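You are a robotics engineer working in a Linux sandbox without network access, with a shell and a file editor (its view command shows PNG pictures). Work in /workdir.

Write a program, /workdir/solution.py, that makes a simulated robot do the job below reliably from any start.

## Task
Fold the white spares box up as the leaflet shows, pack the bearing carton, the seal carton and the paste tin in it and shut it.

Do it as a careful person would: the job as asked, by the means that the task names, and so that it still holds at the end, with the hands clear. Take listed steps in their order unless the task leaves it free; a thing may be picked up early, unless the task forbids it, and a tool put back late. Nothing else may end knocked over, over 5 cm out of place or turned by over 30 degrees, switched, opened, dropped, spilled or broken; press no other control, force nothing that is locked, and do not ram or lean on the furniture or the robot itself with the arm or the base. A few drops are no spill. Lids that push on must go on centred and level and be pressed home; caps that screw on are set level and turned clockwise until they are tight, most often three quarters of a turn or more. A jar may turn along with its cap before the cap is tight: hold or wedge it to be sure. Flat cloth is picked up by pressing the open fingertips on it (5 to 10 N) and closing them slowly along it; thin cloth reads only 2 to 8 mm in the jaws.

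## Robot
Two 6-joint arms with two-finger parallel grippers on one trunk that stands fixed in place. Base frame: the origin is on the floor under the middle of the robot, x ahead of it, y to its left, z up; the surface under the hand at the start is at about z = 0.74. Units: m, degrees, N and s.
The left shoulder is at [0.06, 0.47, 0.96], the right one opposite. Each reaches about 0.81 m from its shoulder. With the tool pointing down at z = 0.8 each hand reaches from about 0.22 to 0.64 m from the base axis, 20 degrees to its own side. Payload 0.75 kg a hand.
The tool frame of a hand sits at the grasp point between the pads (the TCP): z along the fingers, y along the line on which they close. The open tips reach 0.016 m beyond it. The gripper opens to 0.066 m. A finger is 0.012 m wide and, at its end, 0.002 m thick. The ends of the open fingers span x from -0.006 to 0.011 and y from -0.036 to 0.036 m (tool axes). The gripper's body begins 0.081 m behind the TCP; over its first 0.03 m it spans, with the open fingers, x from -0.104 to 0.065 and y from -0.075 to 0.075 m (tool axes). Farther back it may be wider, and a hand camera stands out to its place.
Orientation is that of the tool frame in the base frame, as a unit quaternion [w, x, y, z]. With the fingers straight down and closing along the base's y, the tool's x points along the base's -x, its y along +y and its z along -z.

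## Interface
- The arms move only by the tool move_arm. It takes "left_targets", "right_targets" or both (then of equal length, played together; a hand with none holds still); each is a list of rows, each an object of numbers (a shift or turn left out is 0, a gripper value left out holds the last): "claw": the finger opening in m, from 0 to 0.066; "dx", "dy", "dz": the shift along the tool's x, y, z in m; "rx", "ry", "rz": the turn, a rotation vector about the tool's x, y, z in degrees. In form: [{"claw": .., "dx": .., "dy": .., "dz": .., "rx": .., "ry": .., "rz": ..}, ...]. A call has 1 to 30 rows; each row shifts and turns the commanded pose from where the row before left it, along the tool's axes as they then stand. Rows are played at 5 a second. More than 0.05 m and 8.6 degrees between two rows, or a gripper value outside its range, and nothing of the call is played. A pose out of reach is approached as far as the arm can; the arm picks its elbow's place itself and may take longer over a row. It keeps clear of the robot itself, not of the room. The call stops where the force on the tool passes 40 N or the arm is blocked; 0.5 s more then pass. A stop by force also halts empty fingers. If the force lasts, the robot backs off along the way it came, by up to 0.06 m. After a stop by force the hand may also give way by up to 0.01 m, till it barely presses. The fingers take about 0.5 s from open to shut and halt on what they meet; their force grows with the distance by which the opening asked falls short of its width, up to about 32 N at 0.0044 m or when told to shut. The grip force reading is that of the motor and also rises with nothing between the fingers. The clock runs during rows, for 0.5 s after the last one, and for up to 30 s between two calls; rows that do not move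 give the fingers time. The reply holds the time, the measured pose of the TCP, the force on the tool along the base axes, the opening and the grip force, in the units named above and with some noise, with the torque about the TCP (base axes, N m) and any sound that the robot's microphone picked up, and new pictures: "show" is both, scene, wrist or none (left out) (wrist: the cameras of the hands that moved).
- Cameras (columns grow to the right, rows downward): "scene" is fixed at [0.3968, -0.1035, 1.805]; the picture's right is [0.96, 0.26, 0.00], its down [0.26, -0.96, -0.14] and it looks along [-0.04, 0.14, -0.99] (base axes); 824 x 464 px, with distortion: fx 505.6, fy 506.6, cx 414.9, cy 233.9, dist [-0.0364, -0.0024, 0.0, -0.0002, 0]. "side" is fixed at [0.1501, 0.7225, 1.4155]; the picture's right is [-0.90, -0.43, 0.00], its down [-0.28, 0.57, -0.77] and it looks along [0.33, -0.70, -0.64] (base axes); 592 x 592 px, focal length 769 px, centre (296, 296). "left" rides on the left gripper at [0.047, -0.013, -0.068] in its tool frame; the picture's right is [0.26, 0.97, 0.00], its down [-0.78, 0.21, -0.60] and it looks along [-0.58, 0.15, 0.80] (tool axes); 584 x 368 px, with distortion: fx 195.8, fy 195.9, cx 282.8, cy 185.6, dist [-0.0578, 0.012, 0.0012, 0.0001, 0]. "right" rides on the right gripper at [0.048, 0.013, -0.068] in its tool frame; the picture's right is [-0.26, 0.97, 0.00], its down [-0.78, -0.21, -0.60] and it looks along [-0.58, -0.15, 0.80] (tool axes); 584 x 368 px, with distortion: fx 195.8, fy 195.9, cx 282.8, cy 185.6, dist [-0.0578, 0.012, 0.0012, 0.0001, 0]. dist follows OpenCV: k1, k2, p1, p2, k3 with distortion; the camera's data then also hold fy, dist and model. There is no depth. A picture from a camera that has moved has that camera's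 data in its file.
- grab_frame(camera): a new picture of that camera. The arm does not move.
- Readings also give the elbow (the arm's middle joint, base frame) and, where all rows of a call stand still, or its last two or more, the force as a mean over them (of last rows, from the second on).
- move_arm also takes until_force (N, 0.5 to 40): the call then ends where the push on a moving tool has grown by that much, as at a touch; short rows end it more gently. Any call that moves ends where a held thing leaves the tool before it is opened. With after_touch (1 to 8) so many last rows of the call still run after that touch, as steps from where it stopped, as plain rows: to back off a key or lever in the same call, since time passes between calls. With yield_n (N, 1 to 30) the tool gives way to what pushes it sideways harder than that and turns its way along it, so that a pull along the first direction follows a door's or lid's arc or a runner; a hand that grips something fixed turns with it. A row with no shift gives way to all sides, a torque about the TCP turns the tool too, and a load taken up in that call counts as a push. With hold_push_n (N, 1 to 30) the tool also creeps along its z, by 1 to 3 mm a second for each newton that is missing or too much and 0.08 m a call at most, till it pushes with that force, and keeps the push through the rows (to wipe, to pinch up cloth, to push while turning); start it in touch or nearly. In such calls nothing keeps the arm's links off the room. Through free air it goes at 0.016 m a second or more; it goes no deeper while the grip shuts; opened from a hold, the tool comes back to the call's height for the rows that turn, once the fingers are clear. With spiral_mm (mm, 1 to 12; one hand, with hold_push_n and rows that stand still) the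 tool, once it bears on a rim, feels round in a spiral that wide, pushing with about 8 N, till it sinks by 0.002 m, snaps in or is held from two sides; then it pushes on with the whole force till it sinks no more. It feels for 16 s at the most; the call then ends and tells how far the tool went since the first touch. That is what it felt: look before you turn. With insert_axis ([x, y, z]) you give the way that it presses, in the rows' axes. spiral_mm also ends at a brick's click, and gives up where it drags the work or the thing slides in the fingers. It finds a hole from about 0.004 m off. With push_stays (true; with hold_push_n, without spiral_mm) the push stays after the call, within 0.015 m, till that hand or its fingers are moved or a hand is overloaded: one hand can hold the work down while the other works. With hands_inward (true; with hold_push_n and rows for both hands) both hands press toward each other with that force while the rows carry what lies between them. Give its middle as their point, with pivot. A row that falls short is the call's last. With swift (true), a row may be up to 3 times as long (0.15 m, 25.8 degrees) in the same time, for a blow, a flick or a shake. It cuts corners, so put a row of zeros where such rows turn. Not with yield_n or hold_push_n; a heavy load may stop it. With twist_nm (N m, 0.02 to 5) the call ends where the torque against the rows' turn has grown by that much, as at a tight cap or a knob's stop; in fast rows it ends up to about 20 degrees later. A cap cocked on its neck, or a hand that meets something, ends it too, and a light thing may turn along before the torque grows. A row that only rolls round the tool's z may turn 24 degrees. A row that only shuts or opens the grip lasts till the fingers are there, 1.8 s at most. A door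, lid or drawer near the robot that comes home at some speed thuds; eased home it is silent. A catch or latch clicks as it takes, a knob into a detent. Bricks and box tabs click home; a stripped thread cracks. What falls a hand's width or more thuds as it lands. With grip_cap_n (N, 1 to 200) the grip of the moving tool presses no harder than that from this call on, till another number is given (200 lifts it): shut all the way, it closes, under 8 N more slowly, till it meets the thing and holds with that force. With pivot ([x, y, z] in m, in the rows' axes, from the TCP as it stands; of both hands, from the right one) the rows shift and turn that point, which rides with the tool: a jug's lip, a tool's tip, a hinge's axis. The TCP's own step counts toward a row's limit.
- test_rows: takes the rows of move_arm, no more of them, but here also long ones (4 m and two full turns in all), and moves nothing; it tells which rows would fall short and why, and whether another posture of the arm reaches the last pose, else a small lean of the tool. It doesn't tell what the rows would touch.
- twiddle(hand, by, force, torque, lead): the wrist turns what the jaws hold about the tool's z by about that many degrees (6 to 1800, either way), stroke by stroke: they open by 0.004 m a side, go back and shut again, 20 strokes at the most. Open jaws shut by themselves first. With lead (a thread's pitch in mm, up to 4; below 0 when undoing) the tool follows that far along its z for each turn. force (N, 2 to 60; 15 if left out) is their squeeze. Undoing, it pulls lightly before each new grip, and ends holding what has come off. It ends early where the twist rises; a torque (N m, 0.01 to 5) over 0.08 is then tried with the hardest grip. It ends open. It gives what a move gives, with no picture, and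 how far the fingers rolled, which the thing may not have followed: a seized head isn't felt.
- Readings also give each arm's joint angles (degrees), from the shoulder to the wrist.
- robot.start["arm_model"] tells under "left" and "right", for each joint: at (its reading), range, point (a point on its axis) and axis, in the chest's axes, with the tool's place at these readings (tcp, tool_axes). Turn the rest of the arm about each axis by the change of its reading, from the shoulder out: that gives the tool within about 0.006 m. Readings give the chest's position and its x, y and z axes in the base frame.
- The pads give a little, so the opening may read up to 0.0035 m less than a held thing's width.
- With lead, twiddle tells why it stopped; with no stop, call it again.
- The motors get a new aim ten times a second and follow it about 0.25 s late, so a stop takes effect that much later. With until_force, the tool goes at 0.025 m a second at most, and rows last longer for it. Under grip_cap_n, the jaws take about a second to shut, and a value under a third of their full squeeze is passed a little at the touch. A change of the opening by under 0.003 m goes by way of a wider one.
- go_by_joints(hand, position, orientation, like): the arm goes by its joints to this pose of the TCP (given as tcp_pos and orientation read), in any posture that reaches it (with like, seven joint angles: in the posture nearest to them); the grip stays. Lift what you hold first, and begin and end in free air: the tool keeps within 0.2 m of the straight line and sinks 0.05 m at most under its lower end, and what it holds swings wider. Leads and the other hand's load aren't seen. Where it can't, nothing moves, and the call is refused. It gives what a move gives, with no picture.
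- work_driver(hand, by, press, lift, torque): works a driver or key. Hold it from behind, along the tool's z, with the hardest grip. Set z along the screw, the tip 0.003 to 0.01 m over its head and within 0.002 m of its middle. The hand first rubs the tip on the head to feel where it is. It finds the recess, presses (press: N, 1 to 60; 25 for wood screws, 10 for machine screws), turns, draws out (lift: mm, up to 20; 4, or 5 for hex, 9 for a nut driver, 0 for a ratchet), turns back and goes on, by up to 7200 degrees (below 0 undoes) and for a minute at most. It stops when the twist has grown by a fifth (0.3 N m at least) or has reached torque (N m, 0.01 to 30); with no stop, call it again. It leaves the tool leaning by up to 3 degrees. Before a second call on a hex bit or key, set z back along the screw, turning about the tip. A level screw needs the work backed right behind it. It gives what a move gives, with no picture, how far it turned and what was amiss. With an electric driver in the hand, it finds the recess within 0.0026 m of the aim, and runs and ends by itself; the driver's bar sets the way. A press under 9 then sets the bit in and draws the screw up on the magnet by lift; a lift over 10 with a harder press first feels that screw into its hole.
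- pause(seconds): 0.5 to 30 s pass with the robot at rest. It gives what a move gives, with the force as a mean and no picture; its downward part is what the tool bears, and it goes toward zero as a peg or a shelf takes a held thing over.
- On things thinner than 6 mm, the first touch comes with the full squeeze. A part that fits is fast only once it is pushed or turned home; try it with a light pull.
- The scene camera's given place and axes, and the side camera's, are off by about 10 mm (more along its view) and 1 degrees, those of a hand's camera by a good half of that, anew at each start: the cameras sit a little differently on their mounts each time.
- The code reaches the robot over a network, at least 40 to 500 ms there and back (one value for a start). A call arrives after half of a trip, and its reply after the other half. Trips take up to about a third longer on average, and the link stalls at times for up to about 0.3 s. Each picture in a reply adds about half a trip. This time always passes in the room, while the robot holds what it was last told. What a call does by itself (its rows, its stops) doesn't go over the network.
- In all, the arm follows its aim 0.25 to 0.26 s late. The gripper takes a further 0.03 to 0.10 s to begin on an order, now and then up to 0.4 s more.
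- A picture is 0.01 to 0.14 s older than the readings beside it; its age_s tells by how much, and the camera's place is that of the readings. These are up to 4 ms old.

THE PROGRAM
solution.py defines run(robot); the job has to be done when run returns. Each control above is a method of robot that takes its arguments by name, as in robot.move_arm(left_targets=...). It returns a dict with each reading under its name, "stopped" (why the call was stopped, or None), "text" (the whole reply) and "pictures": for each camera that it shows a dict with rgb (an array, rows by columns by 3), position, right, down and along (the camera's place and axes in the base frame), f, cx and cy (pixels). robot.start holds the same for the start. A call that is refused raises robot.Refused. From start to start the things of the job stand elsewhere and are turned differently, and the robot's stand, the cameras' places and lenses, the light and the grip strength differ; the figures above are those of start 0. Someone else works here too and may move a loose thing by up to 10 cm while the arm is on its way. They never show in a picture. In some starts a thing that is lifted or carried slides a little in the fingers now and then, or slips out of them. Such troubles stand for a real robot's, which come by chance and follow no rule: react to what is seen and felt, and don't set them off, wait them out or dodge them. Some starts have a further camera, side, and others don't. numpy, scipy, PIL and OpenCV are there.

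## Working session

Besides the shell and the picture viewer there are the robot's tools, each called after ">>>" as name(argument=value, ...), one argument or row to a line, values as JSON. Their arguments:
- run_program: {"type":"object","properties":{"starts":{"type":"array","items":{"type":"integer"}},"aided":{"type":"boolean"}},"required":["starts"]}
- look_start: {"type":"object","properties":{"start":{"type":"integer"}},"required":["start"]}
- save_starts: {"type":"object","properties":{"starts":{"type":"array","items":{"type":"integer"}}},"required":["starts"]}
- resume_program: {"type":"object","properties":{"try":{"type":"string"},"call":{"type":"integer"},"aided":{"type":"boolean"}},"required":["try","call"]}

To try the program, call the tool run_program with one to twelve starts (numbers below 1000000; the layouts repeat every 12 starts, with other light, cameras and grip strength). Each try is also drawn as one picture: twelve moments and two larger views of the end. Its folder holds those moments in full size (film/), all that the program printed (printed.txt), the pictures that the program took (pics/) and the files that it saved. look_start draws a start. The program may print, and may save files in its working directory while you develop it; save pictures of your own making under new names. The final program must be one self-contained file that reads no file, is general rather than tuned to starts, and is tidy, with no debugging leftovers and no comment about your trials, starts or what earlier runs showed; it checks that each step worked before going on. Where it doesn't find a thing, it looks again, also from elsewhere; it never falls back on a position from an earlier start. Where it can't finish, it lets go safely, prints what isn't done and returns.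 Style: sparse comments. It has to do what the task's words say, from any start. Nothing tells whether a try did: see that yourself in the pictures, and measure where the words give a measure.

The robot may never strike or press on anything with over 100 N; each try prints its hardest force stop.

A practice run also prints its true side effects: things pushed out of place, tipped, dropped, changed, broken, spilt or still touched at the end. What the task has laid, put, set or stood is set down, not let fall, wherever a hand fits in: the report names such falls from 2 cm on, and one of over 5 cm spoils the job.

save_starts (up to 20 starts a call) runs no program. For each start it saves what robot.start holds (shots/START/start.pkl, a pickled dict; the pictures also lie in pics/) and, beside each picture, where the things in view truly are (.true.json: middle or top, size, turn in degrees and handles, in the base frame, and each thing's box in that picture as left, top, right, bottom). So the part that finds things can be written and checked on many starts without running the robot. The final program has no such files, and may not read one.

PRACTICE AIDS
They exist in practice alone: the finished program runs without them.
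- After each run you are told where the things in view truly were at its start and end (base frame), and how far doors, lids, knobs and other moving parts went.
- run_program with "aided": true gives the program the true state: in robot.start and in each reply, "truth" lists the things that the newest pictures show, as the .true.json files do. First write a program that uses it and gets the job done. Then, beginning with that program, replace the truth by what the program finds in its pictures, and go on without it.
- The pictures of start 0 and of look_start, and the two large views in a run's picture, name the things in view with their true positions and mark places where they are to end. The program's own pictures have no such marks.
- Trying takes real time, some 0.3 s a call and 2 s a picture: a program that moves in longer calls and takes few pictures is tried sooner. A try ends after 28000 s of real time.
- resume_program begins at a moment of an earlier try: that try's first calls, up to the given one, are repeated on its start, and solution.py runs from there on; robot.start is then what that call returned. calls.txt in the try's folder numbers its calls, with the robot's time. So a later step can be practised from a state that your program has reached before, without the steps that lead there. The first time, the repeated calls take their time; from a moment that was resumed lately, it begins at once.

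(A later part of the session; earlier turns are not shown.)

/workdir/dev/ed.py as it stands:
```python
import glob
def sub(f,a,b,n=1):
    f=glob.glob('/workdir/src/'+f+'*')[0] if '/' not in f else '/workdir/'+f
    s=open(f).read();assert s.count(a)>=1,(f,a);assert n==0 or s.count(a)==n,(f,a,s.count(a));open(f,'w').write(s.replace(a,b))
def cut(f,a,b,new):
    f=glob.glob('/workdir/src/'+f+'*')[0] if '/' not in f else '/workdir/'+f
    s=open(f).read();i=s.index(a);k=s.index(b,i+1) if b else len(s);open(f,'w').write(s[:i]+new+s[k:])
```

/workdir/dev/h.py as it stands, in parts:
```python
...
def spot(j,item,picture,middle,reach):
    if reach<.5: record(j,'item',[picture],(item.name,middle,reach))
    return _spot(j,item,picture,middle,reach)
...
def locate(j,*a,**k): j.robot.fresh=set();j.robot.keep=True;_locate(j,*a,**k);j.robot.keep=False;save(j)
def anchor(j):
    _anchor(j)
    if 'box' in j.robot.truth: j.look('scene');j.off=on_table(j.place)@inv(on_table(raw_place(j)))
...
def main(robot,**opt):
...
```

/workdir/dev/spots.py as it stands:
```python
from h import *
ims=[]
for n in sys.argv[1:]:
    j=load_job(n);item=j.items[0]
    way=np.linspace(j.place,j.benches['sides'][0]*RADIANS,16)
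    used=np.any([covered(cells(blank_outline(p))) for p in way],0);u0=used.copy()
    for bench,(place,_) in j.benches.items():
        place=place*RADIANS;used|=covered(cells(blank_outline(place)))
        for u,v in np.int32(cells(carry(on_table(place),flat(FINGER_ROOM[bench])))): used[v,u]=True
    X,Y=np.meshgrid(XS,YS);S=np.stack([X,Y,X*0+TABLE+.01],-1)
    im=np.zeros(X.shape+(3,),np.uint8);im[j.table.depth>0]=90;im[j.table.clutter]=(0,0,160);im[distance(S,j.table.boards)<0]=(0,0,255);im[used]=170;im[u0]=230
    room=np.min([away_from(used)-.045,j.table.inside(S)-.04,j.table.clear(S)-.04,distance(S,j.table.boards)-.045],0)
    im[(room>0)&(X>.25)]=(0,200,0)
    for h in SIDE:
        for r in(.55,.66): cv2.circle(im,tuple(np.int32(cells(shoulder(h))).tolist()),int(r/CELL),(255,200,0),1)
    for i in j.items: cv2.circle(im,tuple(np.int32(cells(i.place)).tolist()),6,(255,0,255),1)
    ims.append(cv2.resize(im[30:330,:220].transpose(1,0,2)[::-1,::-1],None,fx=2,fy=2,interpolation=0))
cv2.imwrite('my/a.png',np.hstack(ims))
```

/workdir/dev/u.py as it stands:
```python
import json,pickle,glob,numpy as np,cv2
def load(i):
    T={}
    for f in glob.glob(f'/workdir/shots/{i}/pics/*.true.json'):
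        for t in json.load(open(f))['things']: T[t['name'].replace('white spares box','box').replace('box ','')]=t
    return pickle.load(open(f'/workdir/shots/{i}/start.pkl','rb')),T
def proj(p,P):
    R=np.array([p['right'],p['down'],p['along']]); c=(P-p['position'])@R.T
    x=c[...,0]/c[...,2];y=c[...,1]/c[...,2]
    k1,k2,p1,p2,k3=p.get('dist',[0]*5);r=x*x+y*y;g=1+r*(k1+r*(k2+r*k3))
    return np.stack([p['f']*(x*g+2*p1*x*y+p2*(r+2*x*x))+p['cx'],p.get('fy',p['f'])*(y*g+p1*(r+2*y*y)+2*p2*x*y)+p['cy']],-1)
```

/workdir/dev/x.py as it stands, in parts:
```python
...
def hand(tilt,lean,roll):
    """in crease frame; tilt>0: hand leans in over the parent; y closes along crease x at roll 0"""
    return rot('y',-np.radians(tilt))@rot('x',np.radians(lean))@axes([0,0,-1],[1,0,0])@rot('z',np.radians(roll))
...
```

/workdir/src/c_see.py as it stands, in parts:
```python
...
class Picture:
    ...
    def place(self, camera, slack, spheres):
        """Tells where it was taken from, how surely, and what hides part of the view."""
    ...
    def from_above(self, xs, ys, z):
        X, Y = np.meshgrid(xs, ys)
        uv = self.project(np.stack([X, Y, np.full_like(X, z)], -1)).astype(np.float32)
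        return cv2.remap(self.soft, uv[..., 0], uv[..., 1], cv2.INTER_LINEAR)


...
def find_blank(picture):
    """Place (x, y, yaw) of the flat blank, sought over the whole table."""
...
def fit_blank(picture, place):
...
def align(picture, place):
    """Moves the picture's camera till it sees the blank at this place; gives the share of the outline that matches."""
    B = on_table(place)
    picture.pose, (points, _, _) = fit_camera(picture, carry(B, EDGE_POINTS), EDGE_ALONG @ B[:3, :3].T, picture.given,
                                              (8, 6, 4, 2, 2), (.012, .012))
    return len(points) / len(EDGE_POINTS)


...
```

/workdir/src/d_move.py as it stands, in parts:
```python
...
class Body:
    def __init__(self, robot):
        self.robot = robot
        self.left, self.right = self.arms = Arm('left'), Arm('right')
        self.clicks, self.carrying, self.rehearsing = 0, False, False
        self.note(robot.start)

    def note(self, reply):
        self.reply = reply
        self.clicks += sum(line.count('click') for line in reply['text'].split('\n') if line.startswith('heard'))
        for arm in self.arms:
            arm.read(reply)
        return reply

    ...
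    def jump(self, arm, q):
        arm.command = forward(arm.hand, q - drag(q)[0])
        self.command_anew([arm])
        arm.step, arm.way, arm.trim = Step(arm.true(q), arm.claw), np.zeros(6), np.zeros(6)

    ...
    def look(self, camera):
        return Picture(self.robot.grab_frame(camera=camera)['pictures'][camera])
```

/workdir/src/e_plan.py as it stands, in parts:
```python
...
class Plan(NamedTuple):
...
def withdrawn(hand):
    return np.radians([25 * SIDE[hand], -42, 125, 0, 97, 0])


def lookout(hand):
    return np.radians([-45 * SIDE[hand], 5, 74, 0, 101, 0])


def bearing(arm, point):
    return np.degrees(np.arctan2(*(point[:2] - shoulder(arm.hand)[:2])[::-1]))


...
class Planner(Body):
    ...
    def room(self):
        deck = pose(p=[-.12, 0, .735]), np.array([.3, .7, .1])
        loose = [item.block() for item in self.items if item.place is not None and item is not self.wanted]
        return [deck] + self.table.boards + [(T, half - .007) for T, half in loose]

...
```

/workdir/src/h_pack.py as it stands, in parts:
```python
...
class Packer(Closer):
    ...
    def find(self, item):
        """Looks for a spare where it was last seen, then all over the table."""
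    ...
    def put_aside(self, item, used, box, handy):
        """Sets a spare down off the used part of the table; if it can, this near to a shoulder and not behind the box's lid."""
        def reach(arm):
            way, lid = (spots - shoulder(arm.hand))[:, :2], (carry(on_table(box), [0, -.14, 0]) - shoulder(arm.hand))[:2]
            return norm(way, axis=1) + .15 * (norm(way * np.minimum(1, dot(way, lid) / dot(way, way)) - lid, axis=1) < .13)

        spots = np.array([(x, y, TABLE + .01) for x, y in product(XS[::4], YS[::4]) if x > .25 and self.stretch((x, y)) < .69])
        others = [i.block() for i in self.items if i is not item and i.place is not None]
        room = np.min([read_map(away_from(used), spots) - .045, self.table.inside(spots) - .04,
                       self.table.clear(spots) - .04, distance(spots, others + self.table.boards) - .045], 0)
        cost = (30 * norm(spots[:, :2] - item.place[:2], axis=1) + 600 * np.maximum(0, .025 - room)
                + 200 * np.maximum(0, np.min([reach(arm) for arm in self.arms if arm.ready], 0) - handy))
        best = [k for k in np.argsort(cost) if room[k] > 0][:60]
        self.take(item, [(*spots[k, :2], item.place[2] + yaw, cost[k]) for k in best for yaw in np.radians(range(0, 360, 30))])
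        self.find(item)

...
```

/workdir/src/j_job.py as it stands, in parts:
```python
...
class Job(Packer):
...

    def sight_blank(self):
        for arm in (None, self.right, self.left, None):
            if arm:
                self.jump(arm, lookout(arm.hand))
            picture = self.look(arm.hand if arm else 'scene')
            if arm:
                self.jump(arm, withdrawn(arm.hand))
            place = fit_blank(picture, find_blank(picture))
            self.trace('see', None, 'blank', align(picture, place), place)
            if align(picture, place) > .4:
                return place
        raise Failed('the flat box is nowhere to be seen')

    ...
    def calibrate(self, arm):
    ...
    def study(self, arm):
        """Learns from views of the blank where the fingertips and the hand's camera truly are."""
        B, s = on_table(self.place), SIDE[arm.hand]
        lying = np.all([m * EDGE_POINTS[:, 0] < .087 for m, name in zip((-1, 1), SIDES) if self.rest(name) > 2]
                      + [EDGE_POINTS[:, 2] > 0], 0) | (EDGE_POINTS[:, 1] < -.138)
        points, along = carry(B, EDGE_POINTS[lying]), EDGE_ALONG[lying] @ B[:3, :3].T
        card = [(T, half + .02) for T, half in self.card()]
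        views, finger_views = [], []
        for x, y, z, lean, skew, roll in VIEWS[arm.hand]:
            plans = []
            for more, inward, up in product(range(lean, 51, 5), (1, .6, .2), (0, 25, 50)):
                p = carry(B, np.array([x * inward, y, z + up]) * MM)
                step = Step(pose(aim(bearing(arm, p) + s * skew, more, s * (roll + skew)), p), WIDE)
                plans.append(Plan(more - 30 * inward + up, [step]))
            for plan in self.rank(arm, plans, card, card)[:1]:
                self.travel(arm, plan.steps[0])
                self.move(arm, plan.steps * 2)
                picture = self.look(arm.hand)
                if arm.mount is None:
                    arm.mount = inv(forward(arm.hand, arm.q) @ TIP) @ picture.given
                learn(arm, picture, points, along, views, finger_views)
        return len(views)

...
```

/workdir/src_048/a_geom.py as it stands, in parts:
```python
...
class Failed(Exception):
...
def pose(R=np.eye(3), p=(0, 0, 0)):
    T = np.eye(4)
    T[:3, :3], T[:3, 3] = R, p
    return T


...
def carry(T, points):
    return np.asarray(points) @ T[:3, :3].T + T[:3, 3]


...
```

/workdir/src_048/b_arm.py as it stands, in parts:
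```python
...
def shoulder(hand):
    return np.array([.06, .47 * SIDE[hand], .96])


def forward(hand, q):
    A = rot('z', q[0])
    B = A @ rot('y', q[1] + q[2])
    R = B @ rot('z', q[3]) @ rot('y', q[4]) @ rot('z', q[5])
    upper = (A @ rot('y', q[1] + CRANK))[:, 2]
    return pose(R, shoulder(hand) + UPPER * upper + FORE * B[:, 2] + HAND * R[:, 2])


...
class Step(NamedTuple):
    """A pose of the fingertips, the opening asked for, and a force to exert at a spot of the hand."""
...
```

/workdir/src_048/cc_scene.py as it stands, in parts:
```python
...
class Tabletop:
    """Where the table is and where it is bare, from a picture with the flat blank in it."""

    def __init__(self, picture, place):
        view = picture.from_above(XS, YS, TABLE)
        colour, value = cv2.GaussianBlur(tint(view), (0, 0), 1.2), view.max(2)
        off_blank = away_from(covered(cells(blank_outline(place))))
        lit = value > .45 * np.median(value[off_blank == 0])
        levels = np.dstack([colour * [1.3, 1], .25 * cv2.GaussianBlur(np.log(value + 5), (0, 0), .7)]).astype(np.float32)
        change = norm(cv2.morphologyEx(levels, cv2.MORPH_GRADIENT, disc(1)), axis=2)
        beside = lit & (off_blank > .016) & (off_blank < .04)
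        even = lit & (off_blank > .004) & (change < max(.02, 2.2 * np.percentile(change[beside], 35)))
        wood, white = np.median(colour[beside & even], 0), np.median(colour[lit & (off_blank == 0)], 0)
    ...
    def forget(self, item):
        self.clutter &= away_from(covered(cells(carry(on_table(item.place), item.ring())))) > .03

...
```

View /workdir/my/a.png

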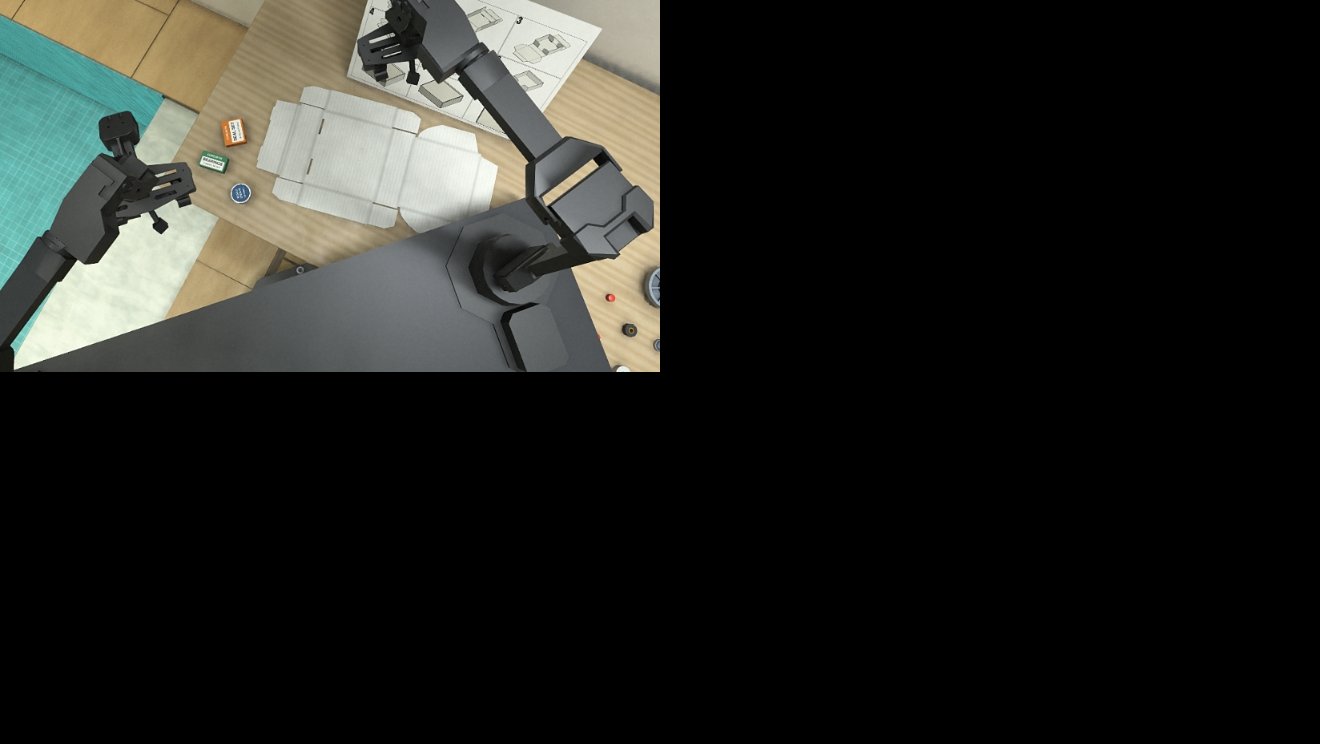

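```bash
cd /workdir; dev/py - <<'EOF'
from ed import *
sub('cc_','''from a picture with the flat blank in it."""

    def __init__(self, picture, place):
        view = picture.from_above(XS, YS, TABLE)''','''from pictures of the flat blank with the dark arms in different places."""

    def __init__(self, pictures, place):
        view = np.max([picture.from_above(XS, YS, TABLE) for picture in pictures], 0)''')
cut('j_','    def sight_blank','    def anchor','''    def look_around(self):
        """The scene camera's pictures, first with both arms out of the way, and a picture from each hand."""
        for arm in self.arms:
            self.jump(arm, withdrawn(arm.hand))
            arm.at_rest = True
        scenes, others = [], []
        for arm in self.arms:
            self.jump(arm, lookout(arm.hand))
            scenes.append(self.look('scene'))
            others.append(self.look(arm.hand))
            self.jump(arm, withdrawn(arm.hand))
        return [self.look('scene')] + scenes, others

    def sight_blank(self):
        for _ in range(2):
            scenes, others = self.look_around()
            for picture in scenes + others:
                self.place = fit_blank(scenes[0], fit_blank(picture, find_blank(picture)))
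                if align(scenes[0], self.place) > .4:
                    self.scene_pose = scenes[1].pose = scenes[2].pose = scenes[0].pose
                    return scenes
        raise Failed('the flat box is nowhere to be seen')

    def survey(self):
        scenes = self.sight_blank()
        self.take_stock(scenes)
        for arm in self.arms:
            if norm(self.place[:2] - shoulder(arm.hand)[:2]) < .72:
                self.calibrate(arm)
        self.anchor()
        self.take_stock(scenes)
        for item in self.items:
            if item.place is None:
                self.find(item)
                self.table.forget(item)
        self.benches = min(BENCHES, key=lambda benches: norm(benches['sides'][0][:2] - self.place[:2]))

    def take_stock(self, scenes):
        self.table = Tabletop(scenes, self.place)
        for item in self.items:
            if any(self.spot(item, picture, self.place, .6) for picture in scenes):
                self.table.forget(item)

''')
EOF
cat > solution.py <<'EOF'
import sys; sys.path.insert(0,'/workdir/dev')
import h
def run(robot): h.main(robot,cheat=False,full=False,until=0)
EOF
grep -n "command" src/*.py | head -30
```

```text
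src/b_arm.py:38:    """Middle and half width of the band by which each joint trails its command."""
src/b_arm.py:75:        self.command = None
src/b_arm.py:96:        """By how much the joints must be commanded beyond q to push as the step asks."""
src/b_arm.py:129:    def commands(self, steps):
src/b_arm.py:151:        D = inv(self.command) @ T
src/b_arm.py:154:        self.command, claw = T, float(np.clip(claw, 0, WIDE))
src/d_move.py:26:        """Sets the commanded pose outright, whereas rows only shift it."""
src/d_move.py:27:        T = arm.command
src/d_move.py:36:    def command_anew(self, arms):
src/d_move.py:46:        arm.command = forward(arm.hand, q - drag(q)[0])
src/d_move.py:47:        self.command_anew([arm])
src/d_move.py:55:                arm.command = forward(arm.hand, arm.q - drag(arm.q)[0])
src/d_move.py:60:        """aims: for each row, the commanded pose and the opening of each arm that moves."""
src/d_move.py:74:            for arm, (command, _) in aims[0].items():
src/d_move.py:75:                arm.command, arm.claw = command, -1
src/d_move.py:76:            self.command_anew(sorted(self.arms, key=lambda arm: arm.at_rest))
src/d_move.py:80:        poses = {arm: [arm.command] + arm.commands(steps) for arm, steps in paths.items()}
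src/d_move.py:124:        self.send([{arm: (arm.command, claw)}], **options)
```

```bash
cd /workdir; dev/py - <<'EOF'
from ed import *
sub('j_','''                    self.scene_pose = scenes[1].pose = scenes[2].pose = scenes[0].pose
''','''                    self.scene_pose = scenes[0].pose
''')
sub('j_','''        scenes = self.sight_blank()
        self.take_stock(scenes)
''','''        self.take_stock(self.sight_blank())
''')
sub('j_','''        self.anchor()
        self.take_stock(scenes)
''','''        self.anchor()
        self.take_stock(self.look_around()[0])
''')
sub('j_','''        self.table = Tabletop(scenes, self.place)
''','''        for picture in scenes:
            picture.pose = self.scene_pose
        self.table = Tabletop(scenes, self.place)
''')
sub('d_m','''        self.note(robot.start)
''','''        self.note(robot.start)
        for arm in self.arms:
            arm.command = forward(arm.hand, arm.q)
''')
EOF
```

```text
(no output)
```

>>> run_program(
  starts=[20,32,35,25],
  aided=true,
)

```text
start 20: the program ran to its end; ended at 73 s after 45 calls; force stops 0; side effects: none; picture: runs/049_start20/film.png
truly, at the start (base frame, m): white spares box middle [0.392, -0.271, 0.741], turned 146.0 degrees; bearing carton middle [0.469, 0.014, 0.749], turned -126.0 degrees; white spares box inside top [0.391, -0.273, 0.743], turned 146.0 degrees; seal carton middle [0.519, -0.046, 0.749], turned -6.0 degrees; paste tin middle [0.382, -0.023, 0.749], turned 176.0 degrees; box leaflet middle [0.504, -0.549, 0.873], turned -131.0 degrees; white spares box left back ear middle [0.425, -0.422, 0.741], turned to 0.0 degrees (shut 90.0, open 0.0); white spares box left side middle [0.485, -0.334, 0.741], turned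 to 0.0 degrees (shut 90.0, open 0.0); white spares box back wall middle [0.332, -0.36, 0.741], turned to -0.0 degrees (shut 90.0, open 0.0); white spares box right front ear middle [0.359, -0.119, 0.741], turned to -0.0 degrees (shut 90.0, open 0.0); white spares box left lid wing middle [0.358, -0.504, 0.741], turned to 0.0 degrees (shut 90.0, open 0.0); white spares box left front ear middle [0.545, -0.245, 0.741], turned to -0.0 degrees (shut 90.0, open 0.0); white spares box lid middle [0.275, -0.445, 0.741], turned to 0.0 degrees (shut 90.0, open 0.0); white spares box front wall middle [0.452, -0.182, 0.741], turned to -0.0 degrees (shut 90.0, open 0.0); white spares box right back ear middle [0.24, -0.297, 0.741], turned to 0.0 degrees (shut 90.0, open 0.0); white spares box right side middle [0.299, -0.209, 0.741], turned to 0.0 degrees (shut 90.0, open 0.0)
truly, at the end (base frame, m): white spares box middle [0.392, -0.271, 0.741], turned 146.0 degrees; bearing carton middle [0.469, 0.014, 0.749], turned -126.0 degrees; white spares box inside top [0.391, -0.273, 0.743], turned 146.0 degrees; seal carton middle [0.519, -0.046, 0.749], turned -6.0 degrees; paste tin middle [0.382, -0.023, 0.749], turned 176.0 degrees; white spares box lid flap middle [0.221, -0.526, 0.741], turned to 0.0 degrees (shut 90.0, open 0.0); white spares box lid middle [0.275, -0.445, 0.741], turned to 0.0 degrees (shut 90.0, open 0.0); white spares box right lid wing middle [0.189, -0.391, 0.741], turned to 0.0 degrees (shut 90.0, open 0.0); white spares box left lid wing middle [0.358, -0.504, 0.741], turned to 0.0 degrees (shut 90.0, open 0.0); white spares box back wall middle [0.332, -0.36, 0.741], turned to -0.0 degrees (shut 90.0, open 0.0); box leaflet middle [0.504, -0.549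, 0.873], turned -131.0 degrees; white spares box right back ear middle [0.24, -0.297, 0.741], turned to 0.0 degrees (shut 90.0, open 0.0); white spares box left back ear middle [0.425, -0.422, 0.741], turned to 0.0 degrees (shut 90.0, open 0.0); push cap middle [-0.081, -0.704, 0.746], turned -135.0 degrees
truly, parts that move: white spares box left back ear turns from 90 (shut) to 0 (open) degrees: 0 at the start, 0 to 0 on the way, 0 at the end; white spares box left side turns from 90 (shut) to 0 (open) degrees: 0 at the start, 0 to 0 on the way, 0 at the end; white spares box back wall turns from 90 (shut) to 0 (open) degrees: -0 at the start, -0 to -0 on the way, -0 at the end; white spares box right front ear turns from 90 (shut) to 0 (open) degrees: -0 at the start, -0 to -0 on the way, -0 at the end; white spares box left lid wing turns from 90 (shut) to 0 (open) degrees: 0 at the start, 0 to 0 on the way, 0 at the end; white spares box left front ear turns from 90 (shut) to 0 (open) degrees: -0 at the start, -0 to -0 on the way, -0 at the end; white spares box lid turns from 90 (shut) to 0 (open) degrees: 0 at the start, 0 to 0 on the way, 0 at the end; white spares box front wall turns from 90 (shut) to 0 (open) degrees: -0 at the start, -0 to -0 on the way, -0 at the end
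DONE n=45 t=69 real=54 cpu=11

start 32: the program ran to its end; ended at 92 s after 57 calls; force stops 0; side effects: none; picture: runs/049_start32/film.png
truly, at the start (base frame, m): white spares box middle [0.392, -0.271, 0.741], turned 146.0 degrees; bearing carton middle [0.469, 0.014, 0.749], turned -126.0 degrees; white spares box inside top [0.391, -0.273, 0.743], turned 146.0 degrees; seal carton middle [0.519, -0.046, 0.749], turned -6.0 degrees; paste tin middle [0.382, -0.023, 0.749], turned 176.0 degrees; white spares box left side middle [0.485, -0.334, 0.741], turned to 0.0 degrees (shut 90.0, open 0.0); white spares box left back ear middle [0.425, -0.422, 0.741], turned to 0.0 degrees (shut 90.0, open 0.0); box leaflet middle [0.504, -0.549, 0.873], turned -131.0 degrees; white spares box back wall middle [0.332, -0.36, 0.741], turned to -0.0 degrees (shut 90.0, open 0.0); white spares box left front ear middle [0.545, -0.245, 0.741], turned to -0.0 degrees (shut 90.0, open 0.0); white spares box front wall middle [0.452, -0.182, 0.741], turned to -0.0 degrees (shut 90.0, open 0.0); white spares box right front ear middle [0.359, -0.119, 0.741], turned to -0.0 degrees (shut 90.0, open 0.0); white spares box wall top middle [0.468, -0.158, 0.741], turned to -0.0 degrees (shut 90.0, open 0.0); white spares box right side middle [0.299, -0.209, 0.741], turned to 0.0 degrees (shut 90.0, open 0.0); white spares box right back ear middle [0.24, -0.297, 0.741], turned to 0.0 degrees (shut 90.0, open 0.0); white spares box inner wall middle [0.484, -0.135, 0.741], turned to -0.0 degrees (shut 90.0, open 0.0)
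truly, at the end (base frame, m): white spares box middle [0.392, -0.271, 0.741], turned 146.0 degrees; bearing carton middle [0.469, 0.014, 0.749], turned -126.0 degrees; white spares box inside top [0.391, -0.273, 0.743], turned 146.0 degrees; seal carton middle [0.519, -0.046, 0.749], turned -6.0 degrees; paste tin middle [0.382, -0.023, 0.749], turned 176.0 degrees; white spares box lid flap middle [0.221, -0.526, 0.741], turned to 0.0 degrees (shut 90.0, open 0.0); white spares box lid middle [0.275, -0.445, 0.741], turned to 0.0 degrees (shut 90.0, open 0.0); white spares box right lid wing middle [0.189, -0.391, 0.741], turned to 0.0 degrees (shut 90.0, open 0.0); white spares box left lid wing middle [0.358, -0.504, 0.741], turned to 0.0 degrees (shut 90.0, open 0.0); white spares box back wall middle [0.332, -0.36, 0.741], turned to -0.0 degrees (shut 90.0, open 0.0); box leaflet middle [0.504, -0.549, 0.873], turned -131.0 degrees; white spares box right back ear middle [0.24, -0.297, 0.741], turned to 0.0 degrees (shut 90.0, open 0.0); white spares box left back ear middle [0.425, -0.422, 0.741], turned to 0.0 degrees (shut 90.0, open 0.0); push cap middle [-0.081, -0.704, 0.746], turned -135.0 degrees
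truly, parts that move: white spares box left side turns from 90 (shut) to 0 (open) degrees: 0 at the start, 0 to 0 on the way, 0 at the end; white spares box left back ear turns from 90 (shut) to 0 (open) degrees: 0 at the start, 0 to 0 on the way, 0 at the end; white spares box back wall turns from 90 (shut) to 0 (open) degrees: -0 at the start, -0 to -0 on the way, -0 at the end; white spares box left front ear turns from 90 (shut) to 0 (open) degrees: -0 at the start, -0 to -0 on the way, -0 at the end; white spares box front wall turns from 90 (shut) to 0 (open) degrees: -0 at the start, -0 to -0 on the way, -0 at the end; white spares box right front ear turns from 90 (shut) to 0 (open) degrees: -0 at the start, -0 to -0 on the way, -0 at the end; white spares box wall top turns from 90 (shut) to 0 (open) degrees: -0 at the start, -0 to -0 on the way, -0 at the end; white spares box right side turns from 90 (shut) to 0 (open) degrees: 0 at the start, 0 to 0 on the way, 0 at the end
DONE n=57 t=89 real=62 cpu=10

start 35: the program ran to its end; ended at 69 s after 45 calls; force stops 0; side effects: none; picture: runs/049_start35/film.png
truly, at the start (base frame, m): white spares box middle [0.415, -0.267, 0.741], turned 136.0 degrees; bearing carton middle [0.502, 0.026, 0.749], turned -152.0 degrees; white spares box inside top [0.414, -0.268, 0.743], turned 136.0 degrees; seal carton middle [0.371, -0.051, 0.749], turned -148.0 degrees; paste tin middle [0.639, -0.153, 0.749], turned 106.0 degrees; white spares box right front ear middle [0.41, -0.111, 0.741], turned to -0.0 degrees (shut 90.0, open 0.0); white spares box right side middle [0.335, -0.188, 0.741], turned to 0.0 degrees (shut 90.0, open 0.0); white spares box back wall middle [0.34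, -0.343, 0.741], turned to -0.0 degrees (shut 90.0, open 0.0); white spares box left side middle [0.495, -0.345, 0.741], turned to 0.0 degrees (shut 90.0, open 0.0); white spares box left back ear middle [0.42, -0.421, 0.741], turned to 0.0 degrees (shut 90.0, open 0.0); white spares box inner wall middle [0.53, -0.149, 0.741], turned to -0.0 degrees (shut 90.0, open 0.0); white spares box wall top middle [0.511, -0.169, 0.741], turned to -0.0 degrees (shut 90.0, open 0.0); white spares box front wall middle [0.49, -0.19, 0.741], turned to -0.0 degrees (shut 90.0, open 0.0); white spares box right back ear middle [0.26, -0.264, 0.741], turned to 0.0 degrees (shut 90.0, open 0.0); white spares box lid middle [0.269, -0.416, 0.741], turned to 0.0 degrees (shut 90.0, open 0.0); white spares box left front ear middle [0.57, -0.268, 0.741], turned to -0.0 degrees (shut 90.0, open 0.0)
truly, at the end (base frame, m): white spares box middle [0.415, -0.267, 0.741], turned 136.0 degrees; bearing carton middle [0.502, 0.026, 0.749], turned -152.0 degrees; white spares box inside top [0.414, -0.268, 0.743], turned 136.0 degrees; seal carton middle [0.371, -0.051, 0.749], turned -148.0 degrees; paste tin middle [0.639, -0.153, 0.749], turned 106.0 degrees; white spares box lid flap middle [0.2, -0.486, 0.741], turned to 0.0 degrees (shut 90.0, open 0.0); white spares box lid middle [0.269, -0.416, 0.741], turned to 0.0 degrees (shut 90.0, open 0.0); white spares box left lid wing middle [0.339, -0.49, 0.741], turned to 0.0 degrees (shut 90.0, open 0.0); white spares box right lid wing middle [0.194, -0.347, 0.741], turned to 0.0 degrees (shut 90.0, open 0.0); white spares box back wall middle [0.34, -0.343, 0.741], turned to -0.0 degrees (shut 90.0, open 0.0); white spares box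 left back ear middle [0.42, -0.421, 0.741], turned to 0.0 degrees (shut 90.0, open 0.0); push cap middle [-0.01, -0.704, 0.746], turned -135.0 degrees; white spares box right back ear middle [0.26, -0.264, 0.741], turned to 0.0 degrees (shut 90.0, open 0.0); push cap middle [-0.074, -0.64, 0.746], turned -135.0 degrees
truly, parts that move: white spares box right front ear turns from 90 (shut) to 0 (open) degrees: -0 at the start, -0 to -0 on the way, -0 at the end; white spares box right side turns from 90 (shut) to 0 (open) degrees: 0 at the start, 0 to 0 on the way, 0 at the end; white spares box back wall turns from 90 (shut) to 0 (open) degrees: -0 at the start, -0 to -0 on the way, -0 at the end; white spares box left side turns from 90 (shut) to 0 (open) degrees: 0 at the start, 0 to 0 on the way, 0 at the end; white spares box left back ear turns from 90 (shut) to 0 (open) degrees: 0 at the start, 0 to 0 on the way, 0 at the end; white spares box inner wall turns from 90 (shut) to 0 (open) degrees: -0 at the start, -0 to -0 on the way, -0 at the end; white spares box wall top turns from 90 (shut) to 0 (open) degrees: -0 at the start, -0 to -0 on the way, -0 at the end; white spares box front wall turns from 90 (shut) to 0 (open) degrees: -0 at the start, -0 to -0 on the way, -0 at the end
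DONE n=45 t=66 real=53 cpu=11

start 25: the program ran to its end; ended at 139 s after 96 calls; force stops 0; side effects: none; picture: runs/049_start25/film.png
truly, at the start (base frame, m): white spares box middle [0.471, -0.048, 0.741], turned 180.0 degrees; bearing carton middle [0.398, 0.26, 0.749], turned -40.0 degrees; white spares box inside top [0.471, -0.05, 0.743], turned 180.0 degrees; seal carton middle [0.528, 0.232, 0.749], turned -94.0 degrees; paste tin middle [0.629, 0.236, 0.749], turned 45.0 degrees; white spares box right side middle [0.359, -0.047, 0.741], turned to 0.0 degrees (shut 90.0, open 0.0); white spares box right back ear middle [0.358, -0.154, 0.741], turned to 0.0 degrees (shut 90.0, open 0.0); white spares box right front ear middle [0.36, 0.06, 0.741], turned to -0.0 degrees (shut 90.0, open 0.0); white spares box inner wall middle [0.472, 0.116, 0.741], turned to -0.0 degrees (shut 90.0, open 0.0); white spares box back wall middle [0.47, -0.155, 0.741], turned to -0.0 degrees (shut 90.0, open 0.0); white spares box right lid wing middle [0.368, -0.26, 0.741], turned to 0.0 degrees (shut 90.0, open 0.0); white spares box wall top middle [0.472, 0.088, 0.741], turned to -0.0 degrees (shut 90.0, open 0.0); white spares box front wall middle [0.472, 0.059, 0.741], turned to -0.0 degrees (shut 90.0, open 0.0); white spares box lid middle [0.469, -0.257, 0.741], turned to 0.0 degrees (shut 90.0, open 0.0); white spares box left front ear middle [0.584, 0.059, 0.741], turned to -0.0 degrees (shut 90.0, open 0.0); white spares box left side middle [0.583, -0.049, 0.741], turned to 0.0 degrees (shut 90.0, open 0.0)
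truly, at the end (base frame, m): white spares box middle [0.471, -0.048, 0.741], turned 180.0 degrees; bearing carton middle [0.398, 0.26, 0.749], turned -40.0 degrees; white spares box inside top [0.471, -0.05, 0.743], turned 180.0 degrees; seal carton middle [0.528, 0.232, 0.749], turned -94.0 degrees; paste tin middle [0.629, 0.236, 0.749], turned 45.0 degrees; bumper roller middle [0.355, -0.63, 0.749], turned -90.0 degrees; push cap middle [0.4, -0.555, 0.746], turned -90.0 degrees; axle spacer middle [0.355, -0.705, 0.744], turned -90.0 degrees; axle nut middle [0.445, -0.615, 0.747], turned -90.0 degrees; push cap middle [0.49, -0.555, 0.746], turned -90.0 degrees; sealed bearing middle [0.445, -0.69, 0.744], turned -90.0 degrees; small idler gear middle [0.365, -0.795, 0.746], turned -90.0 degrees
truly, parts that move: white spares box right side turns from 90 (shut) to 0 (open) degrees: 0 at the start, 0 to 0 on the way, 0 at the end; white spares box right back ear turns from 90 (shut) to 0 (open) degrees: 0 at the start, 0 to 0 on the way, 0 at the end; white spares box right front ear turns from 90 (shut) to 0 (open) degrees: -0 at the start, -0 to -0 on the way, -0 at the end; white spares box inner wall turns from 90 (shut) to 0 (open) degrees: -0 at the start, -0 to -0 on the way, -0 at the end; white spares box back wall turns from 90 (shut) to 0 (open) degrees: -0 at the start, -0 to -0 on the way, -0 at the end; white spares box right lid wing turns from 90 (shut) to 0 (open) degrees: 0 at the start, 0 to 0 on the way, 0 at the end; white spares box wall top turns from 90 (shut) to 0 (open) degrees: -0 at the start, -0 to -0 on the way, -0 at the end; white spares box front wall turns from 90 (shut) to 0 (open) degrees: -0 at the start, -0 to -0 on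 the way, -0 at the end
DONE n=96 t=136 real=90 cpu=13
```

```bash
cd /workdir; cat runs/049_start{20,32,25}/log.txt | cut -c1-200; dev/py dev/spots.py 049_start20/0045 049_start32/0057
```

```text
## survey t=0 
11 bearing carton 0.91 467,34,236; 
11 seal carton 0.94 519,-26,-6; 
11 paste tin 0.95 381,-4,0; r 4 0.76 0,0,0; 
44 bearing carton 0.90 458,13,234 err 0,-2,0; 
44 seal carton 0.94 509,-46,-6 err 0,-2,0; 
44 paste tin 0.95 372,-25,0 err 0,-2,0; (ck 45) 
DONE n=45 t=69 real=54 cpu=11 

## survey t=0 
11 bearing carton 0.88 456,-17,234; 
11 seal carton 0.93 506,-79,-6; 
11 paste tin 0.93 369,-54,0; r 6 0.85 0,0,0; 
56 bearing carton 0.88 464,14,234 err 0,0,0; 
56 seal carton 0.93 514,-48,-6 err 0,-3,0; 
56 paste tin 0.93 377,-24,0 err -1,0,0; (ck 57) 
DONE n=57 t=89 real=62 cpu=10 

## survey t=0 
11 bearing carton 0.86 404,255,320; 
11 seal carton 0.92 533,228,266; 
11 paste tin 0.92 632,231,0; l 7 0.91 0,0,0; r 7 0.91 0,0,0; 
95 bearing carton 0.86 396,261,321 err 0,-1,1; 
95 seal carton 0.92 525,232,266 err -1,-2,0; 
95 paste tin 0.92 624,235,0 err -3,-3,0; (ck 96) 
DONE n=96 t=136 real=90 cpu=13 
```

View /workdir/my/a.png

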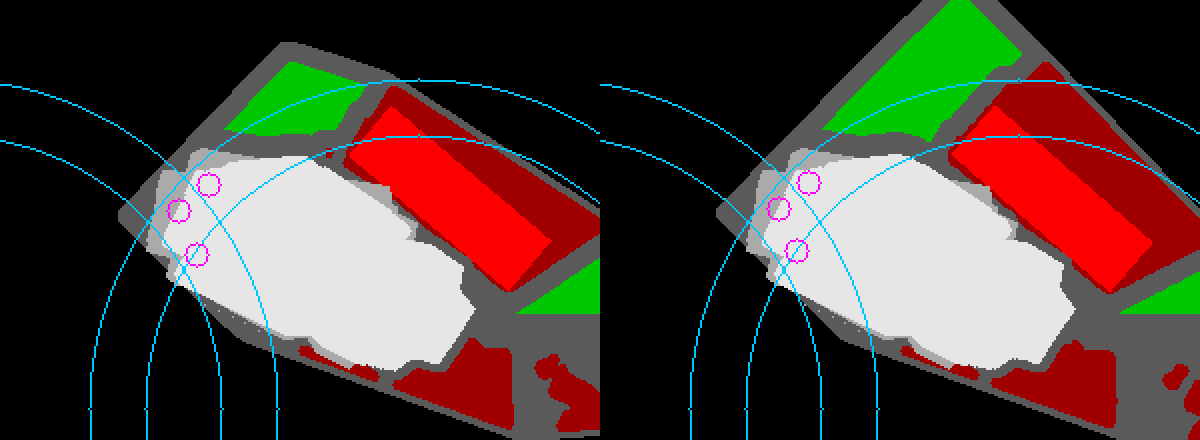

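```bash
cd /workdir; dev/py - <<'EOF'
from ed import *
sub('j_','''            for more, inward, up in product(range(lean, 51, 5), (1, .6, .2), (0, 25, 50)):
                p = carry(B, np.array([x * inward, y, z + up]) * MM)
                step = Step(pose(aim(bearing(arm, p) + s * skew, more, s * (roll + skew)), p), WIDE)
                plans.append(Plan(more - 30 * inward + up, [step]))''','''            for more, inward, up, over in product(range(lean, 51, 5), (1, .6, .2), (0, 25, 50), (0, 100, 200)):
                p = carry(B, np.array([x * inward, y - s * over, z + up]) * MM)
                step = Step(pose(aim(bearing(arm, p) + s * skew, more, s * (roll + skew)), p), WIDE)
                plans.append(Plan(more - 30 * inward + up + over, [step]))''')
EOF
(dev/py dev/dry.py 049_start32/0057 | grep -E 'carton [LR]|tin [LR]|DONE|FAIL|CRASH|Error|File|TROUBLE' | cut -c1-120) & (dev/py dev/dry.py 049_start20/0045 | grep -E 'carton [LR]|tin [LR]|DONE|FAIL|CRASH|Error|File|TROUBLE' | cut -c1-120); wait
```

```text
3 bearing carton R 458,13,234 272,-742,234 24: LIMIT right [ 66.2  70.6  31.5  12.3  54.1 -20.9] ['achieve', '<lambda>',
38 seal carton R 509,-46,-6 336,-838,-6 32: !GAPr-3 => 385,-271,-33 
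72 paste tin R 372,-25,0 256,-918,0 0: !GAPr-20 => 385,-271,-33 
749 paste tin R 256,-918,0 419,-155,50 0: => 425,-120,-10 
787 seal carton R 336,-838,-6 399,-95,-10 0: => 425,-120,-10 
819 bearing carton R 272,-742,234 465,-111,170 8: => 425,-120,-10 
DONE n=898 t=1894 real=84 cpu=83 Sn88 Sf88 Efn93 Eff93 Ebn93 Ebf93 F90 T90 I90 B90 L90 Wn95 Wf95 K88
3 bearing carton R 464,14,234 256,-758,234 24: LIMIT right [ 66.   70.6  27.4  12.3  58.3 -21.1] ['achieve', '<lambda>',
38 seal carton R 514,-48,-6 304,-838,-6 32: => 389,-272,-34 
71 paste tin R 377,-24,0 256,-902,0 0: !GAPr-9 => 389,-272,-34 
745 paste tin R 256,-902,0 419,-155,50 0: => 425,-120,-10 
783 seal carton R 304,-838,-6 399,-95,-10 0: => 425,-120,-10 
815 bearing carton R 256,-758,234 465,-111,170 0: => 425,-120,-10 
DONE n=893 t=1862 real=84 cpu=84 Sn88 Sf88 Efn93 Eff93 Ebn93 Ebf93 F90 T90 I90 B90 L90 Wn95 Wf95 K88
```

```bash
cd /workdir; dev/py - <<'EOF'
from ed import *
sub('h_p','''600 * np.maximum(0, .025 - room)
''','''600 * np.maximum(0, .025 - room) + 500 * np.maximum(0, np.abs(spots[:, 1]) - .64)
''')
sub('h_p','''if room[k] > 0][:60]''','''if room[k] > 0][:80]''')
EOF
(dev/py dev/dry.py 049_start32/0057 | grep -E 'carton [LR]|tin [LR]|DONE|FAIL|CRASH|Error|File|TROUBLE' | cut -c1-120) & (dev/py dev/dry.py 049_start20/0045 | grep -E 'carton [LR]|tin [LR]|DONE|FAIL|CRASH|Error|File|TROUBLE' | cut -c1-120); wait
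```

```text
3 bearing carton R 458,13,234 640,-262,534 24: LIMIT right [ 66.2  70.6  31.5  12.3  54.1 -20.9] ['achieve', '<lambda>',
33 seal carton R 509,-46,-6 256,-694,84 40: => 385,-271,-33 
62 paste tin R 372,-25,0 624,-182,0 24: => 385,-271,-33 
733 paste tin R 624,-182,0 419,-155,230 24: => 425,-120,-10 
761 seal carton R 256,-694,84 399,-95,-10 24: => 425,-120,-10 
794 bearing carton R 640,-262,534 465,-106,170 16: => 425,-120,-10 
DONE n=871 t=1761 real=62 cpu=61 Sn88 Sf88 Efn93 Eff93 Ebn93 Ebf93 F90 T90 I90 B90 L90 Wn95 Wf95 K88
3 bearing carton R 464,14,234 640,-262,534 24: LIMIT right [ 66.   70.6  27.4  12.3  58.3 -21.1] ['achieve', '<lambda>',
33 seal carton R 514,-48,-6 624,-182,-6 32: => 389,-272,-34 
60 paste tin R 377,-24,0 256,-694,0 32: => 389,-272,-34 
656 seal carton R 624,-182,-6 256,-150,174 24: => 425,-120,-10 
758 paste tin R 256,-694,0 419,-155,50 0: => 425,-120,-10 
793 seal carton R 256,-150,174 399,-95,170 0: => 425,-120,-10 
822 bearing carton R 640,-262,534 465,-106,170 16: => 425,-120,-10 
DONE n=899 t=1787 real=62 cpu=62 Sn88 Sf88 Efn93 Eff93 Ebn93 Ebf93 F90 T90 I90 B90 L90 Wn95 Wf95 K88
```

```bash
cd /workdir; sed -i 's/,until=0//' solution.py; cp -r src src_050
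```

```text
(no output)
```

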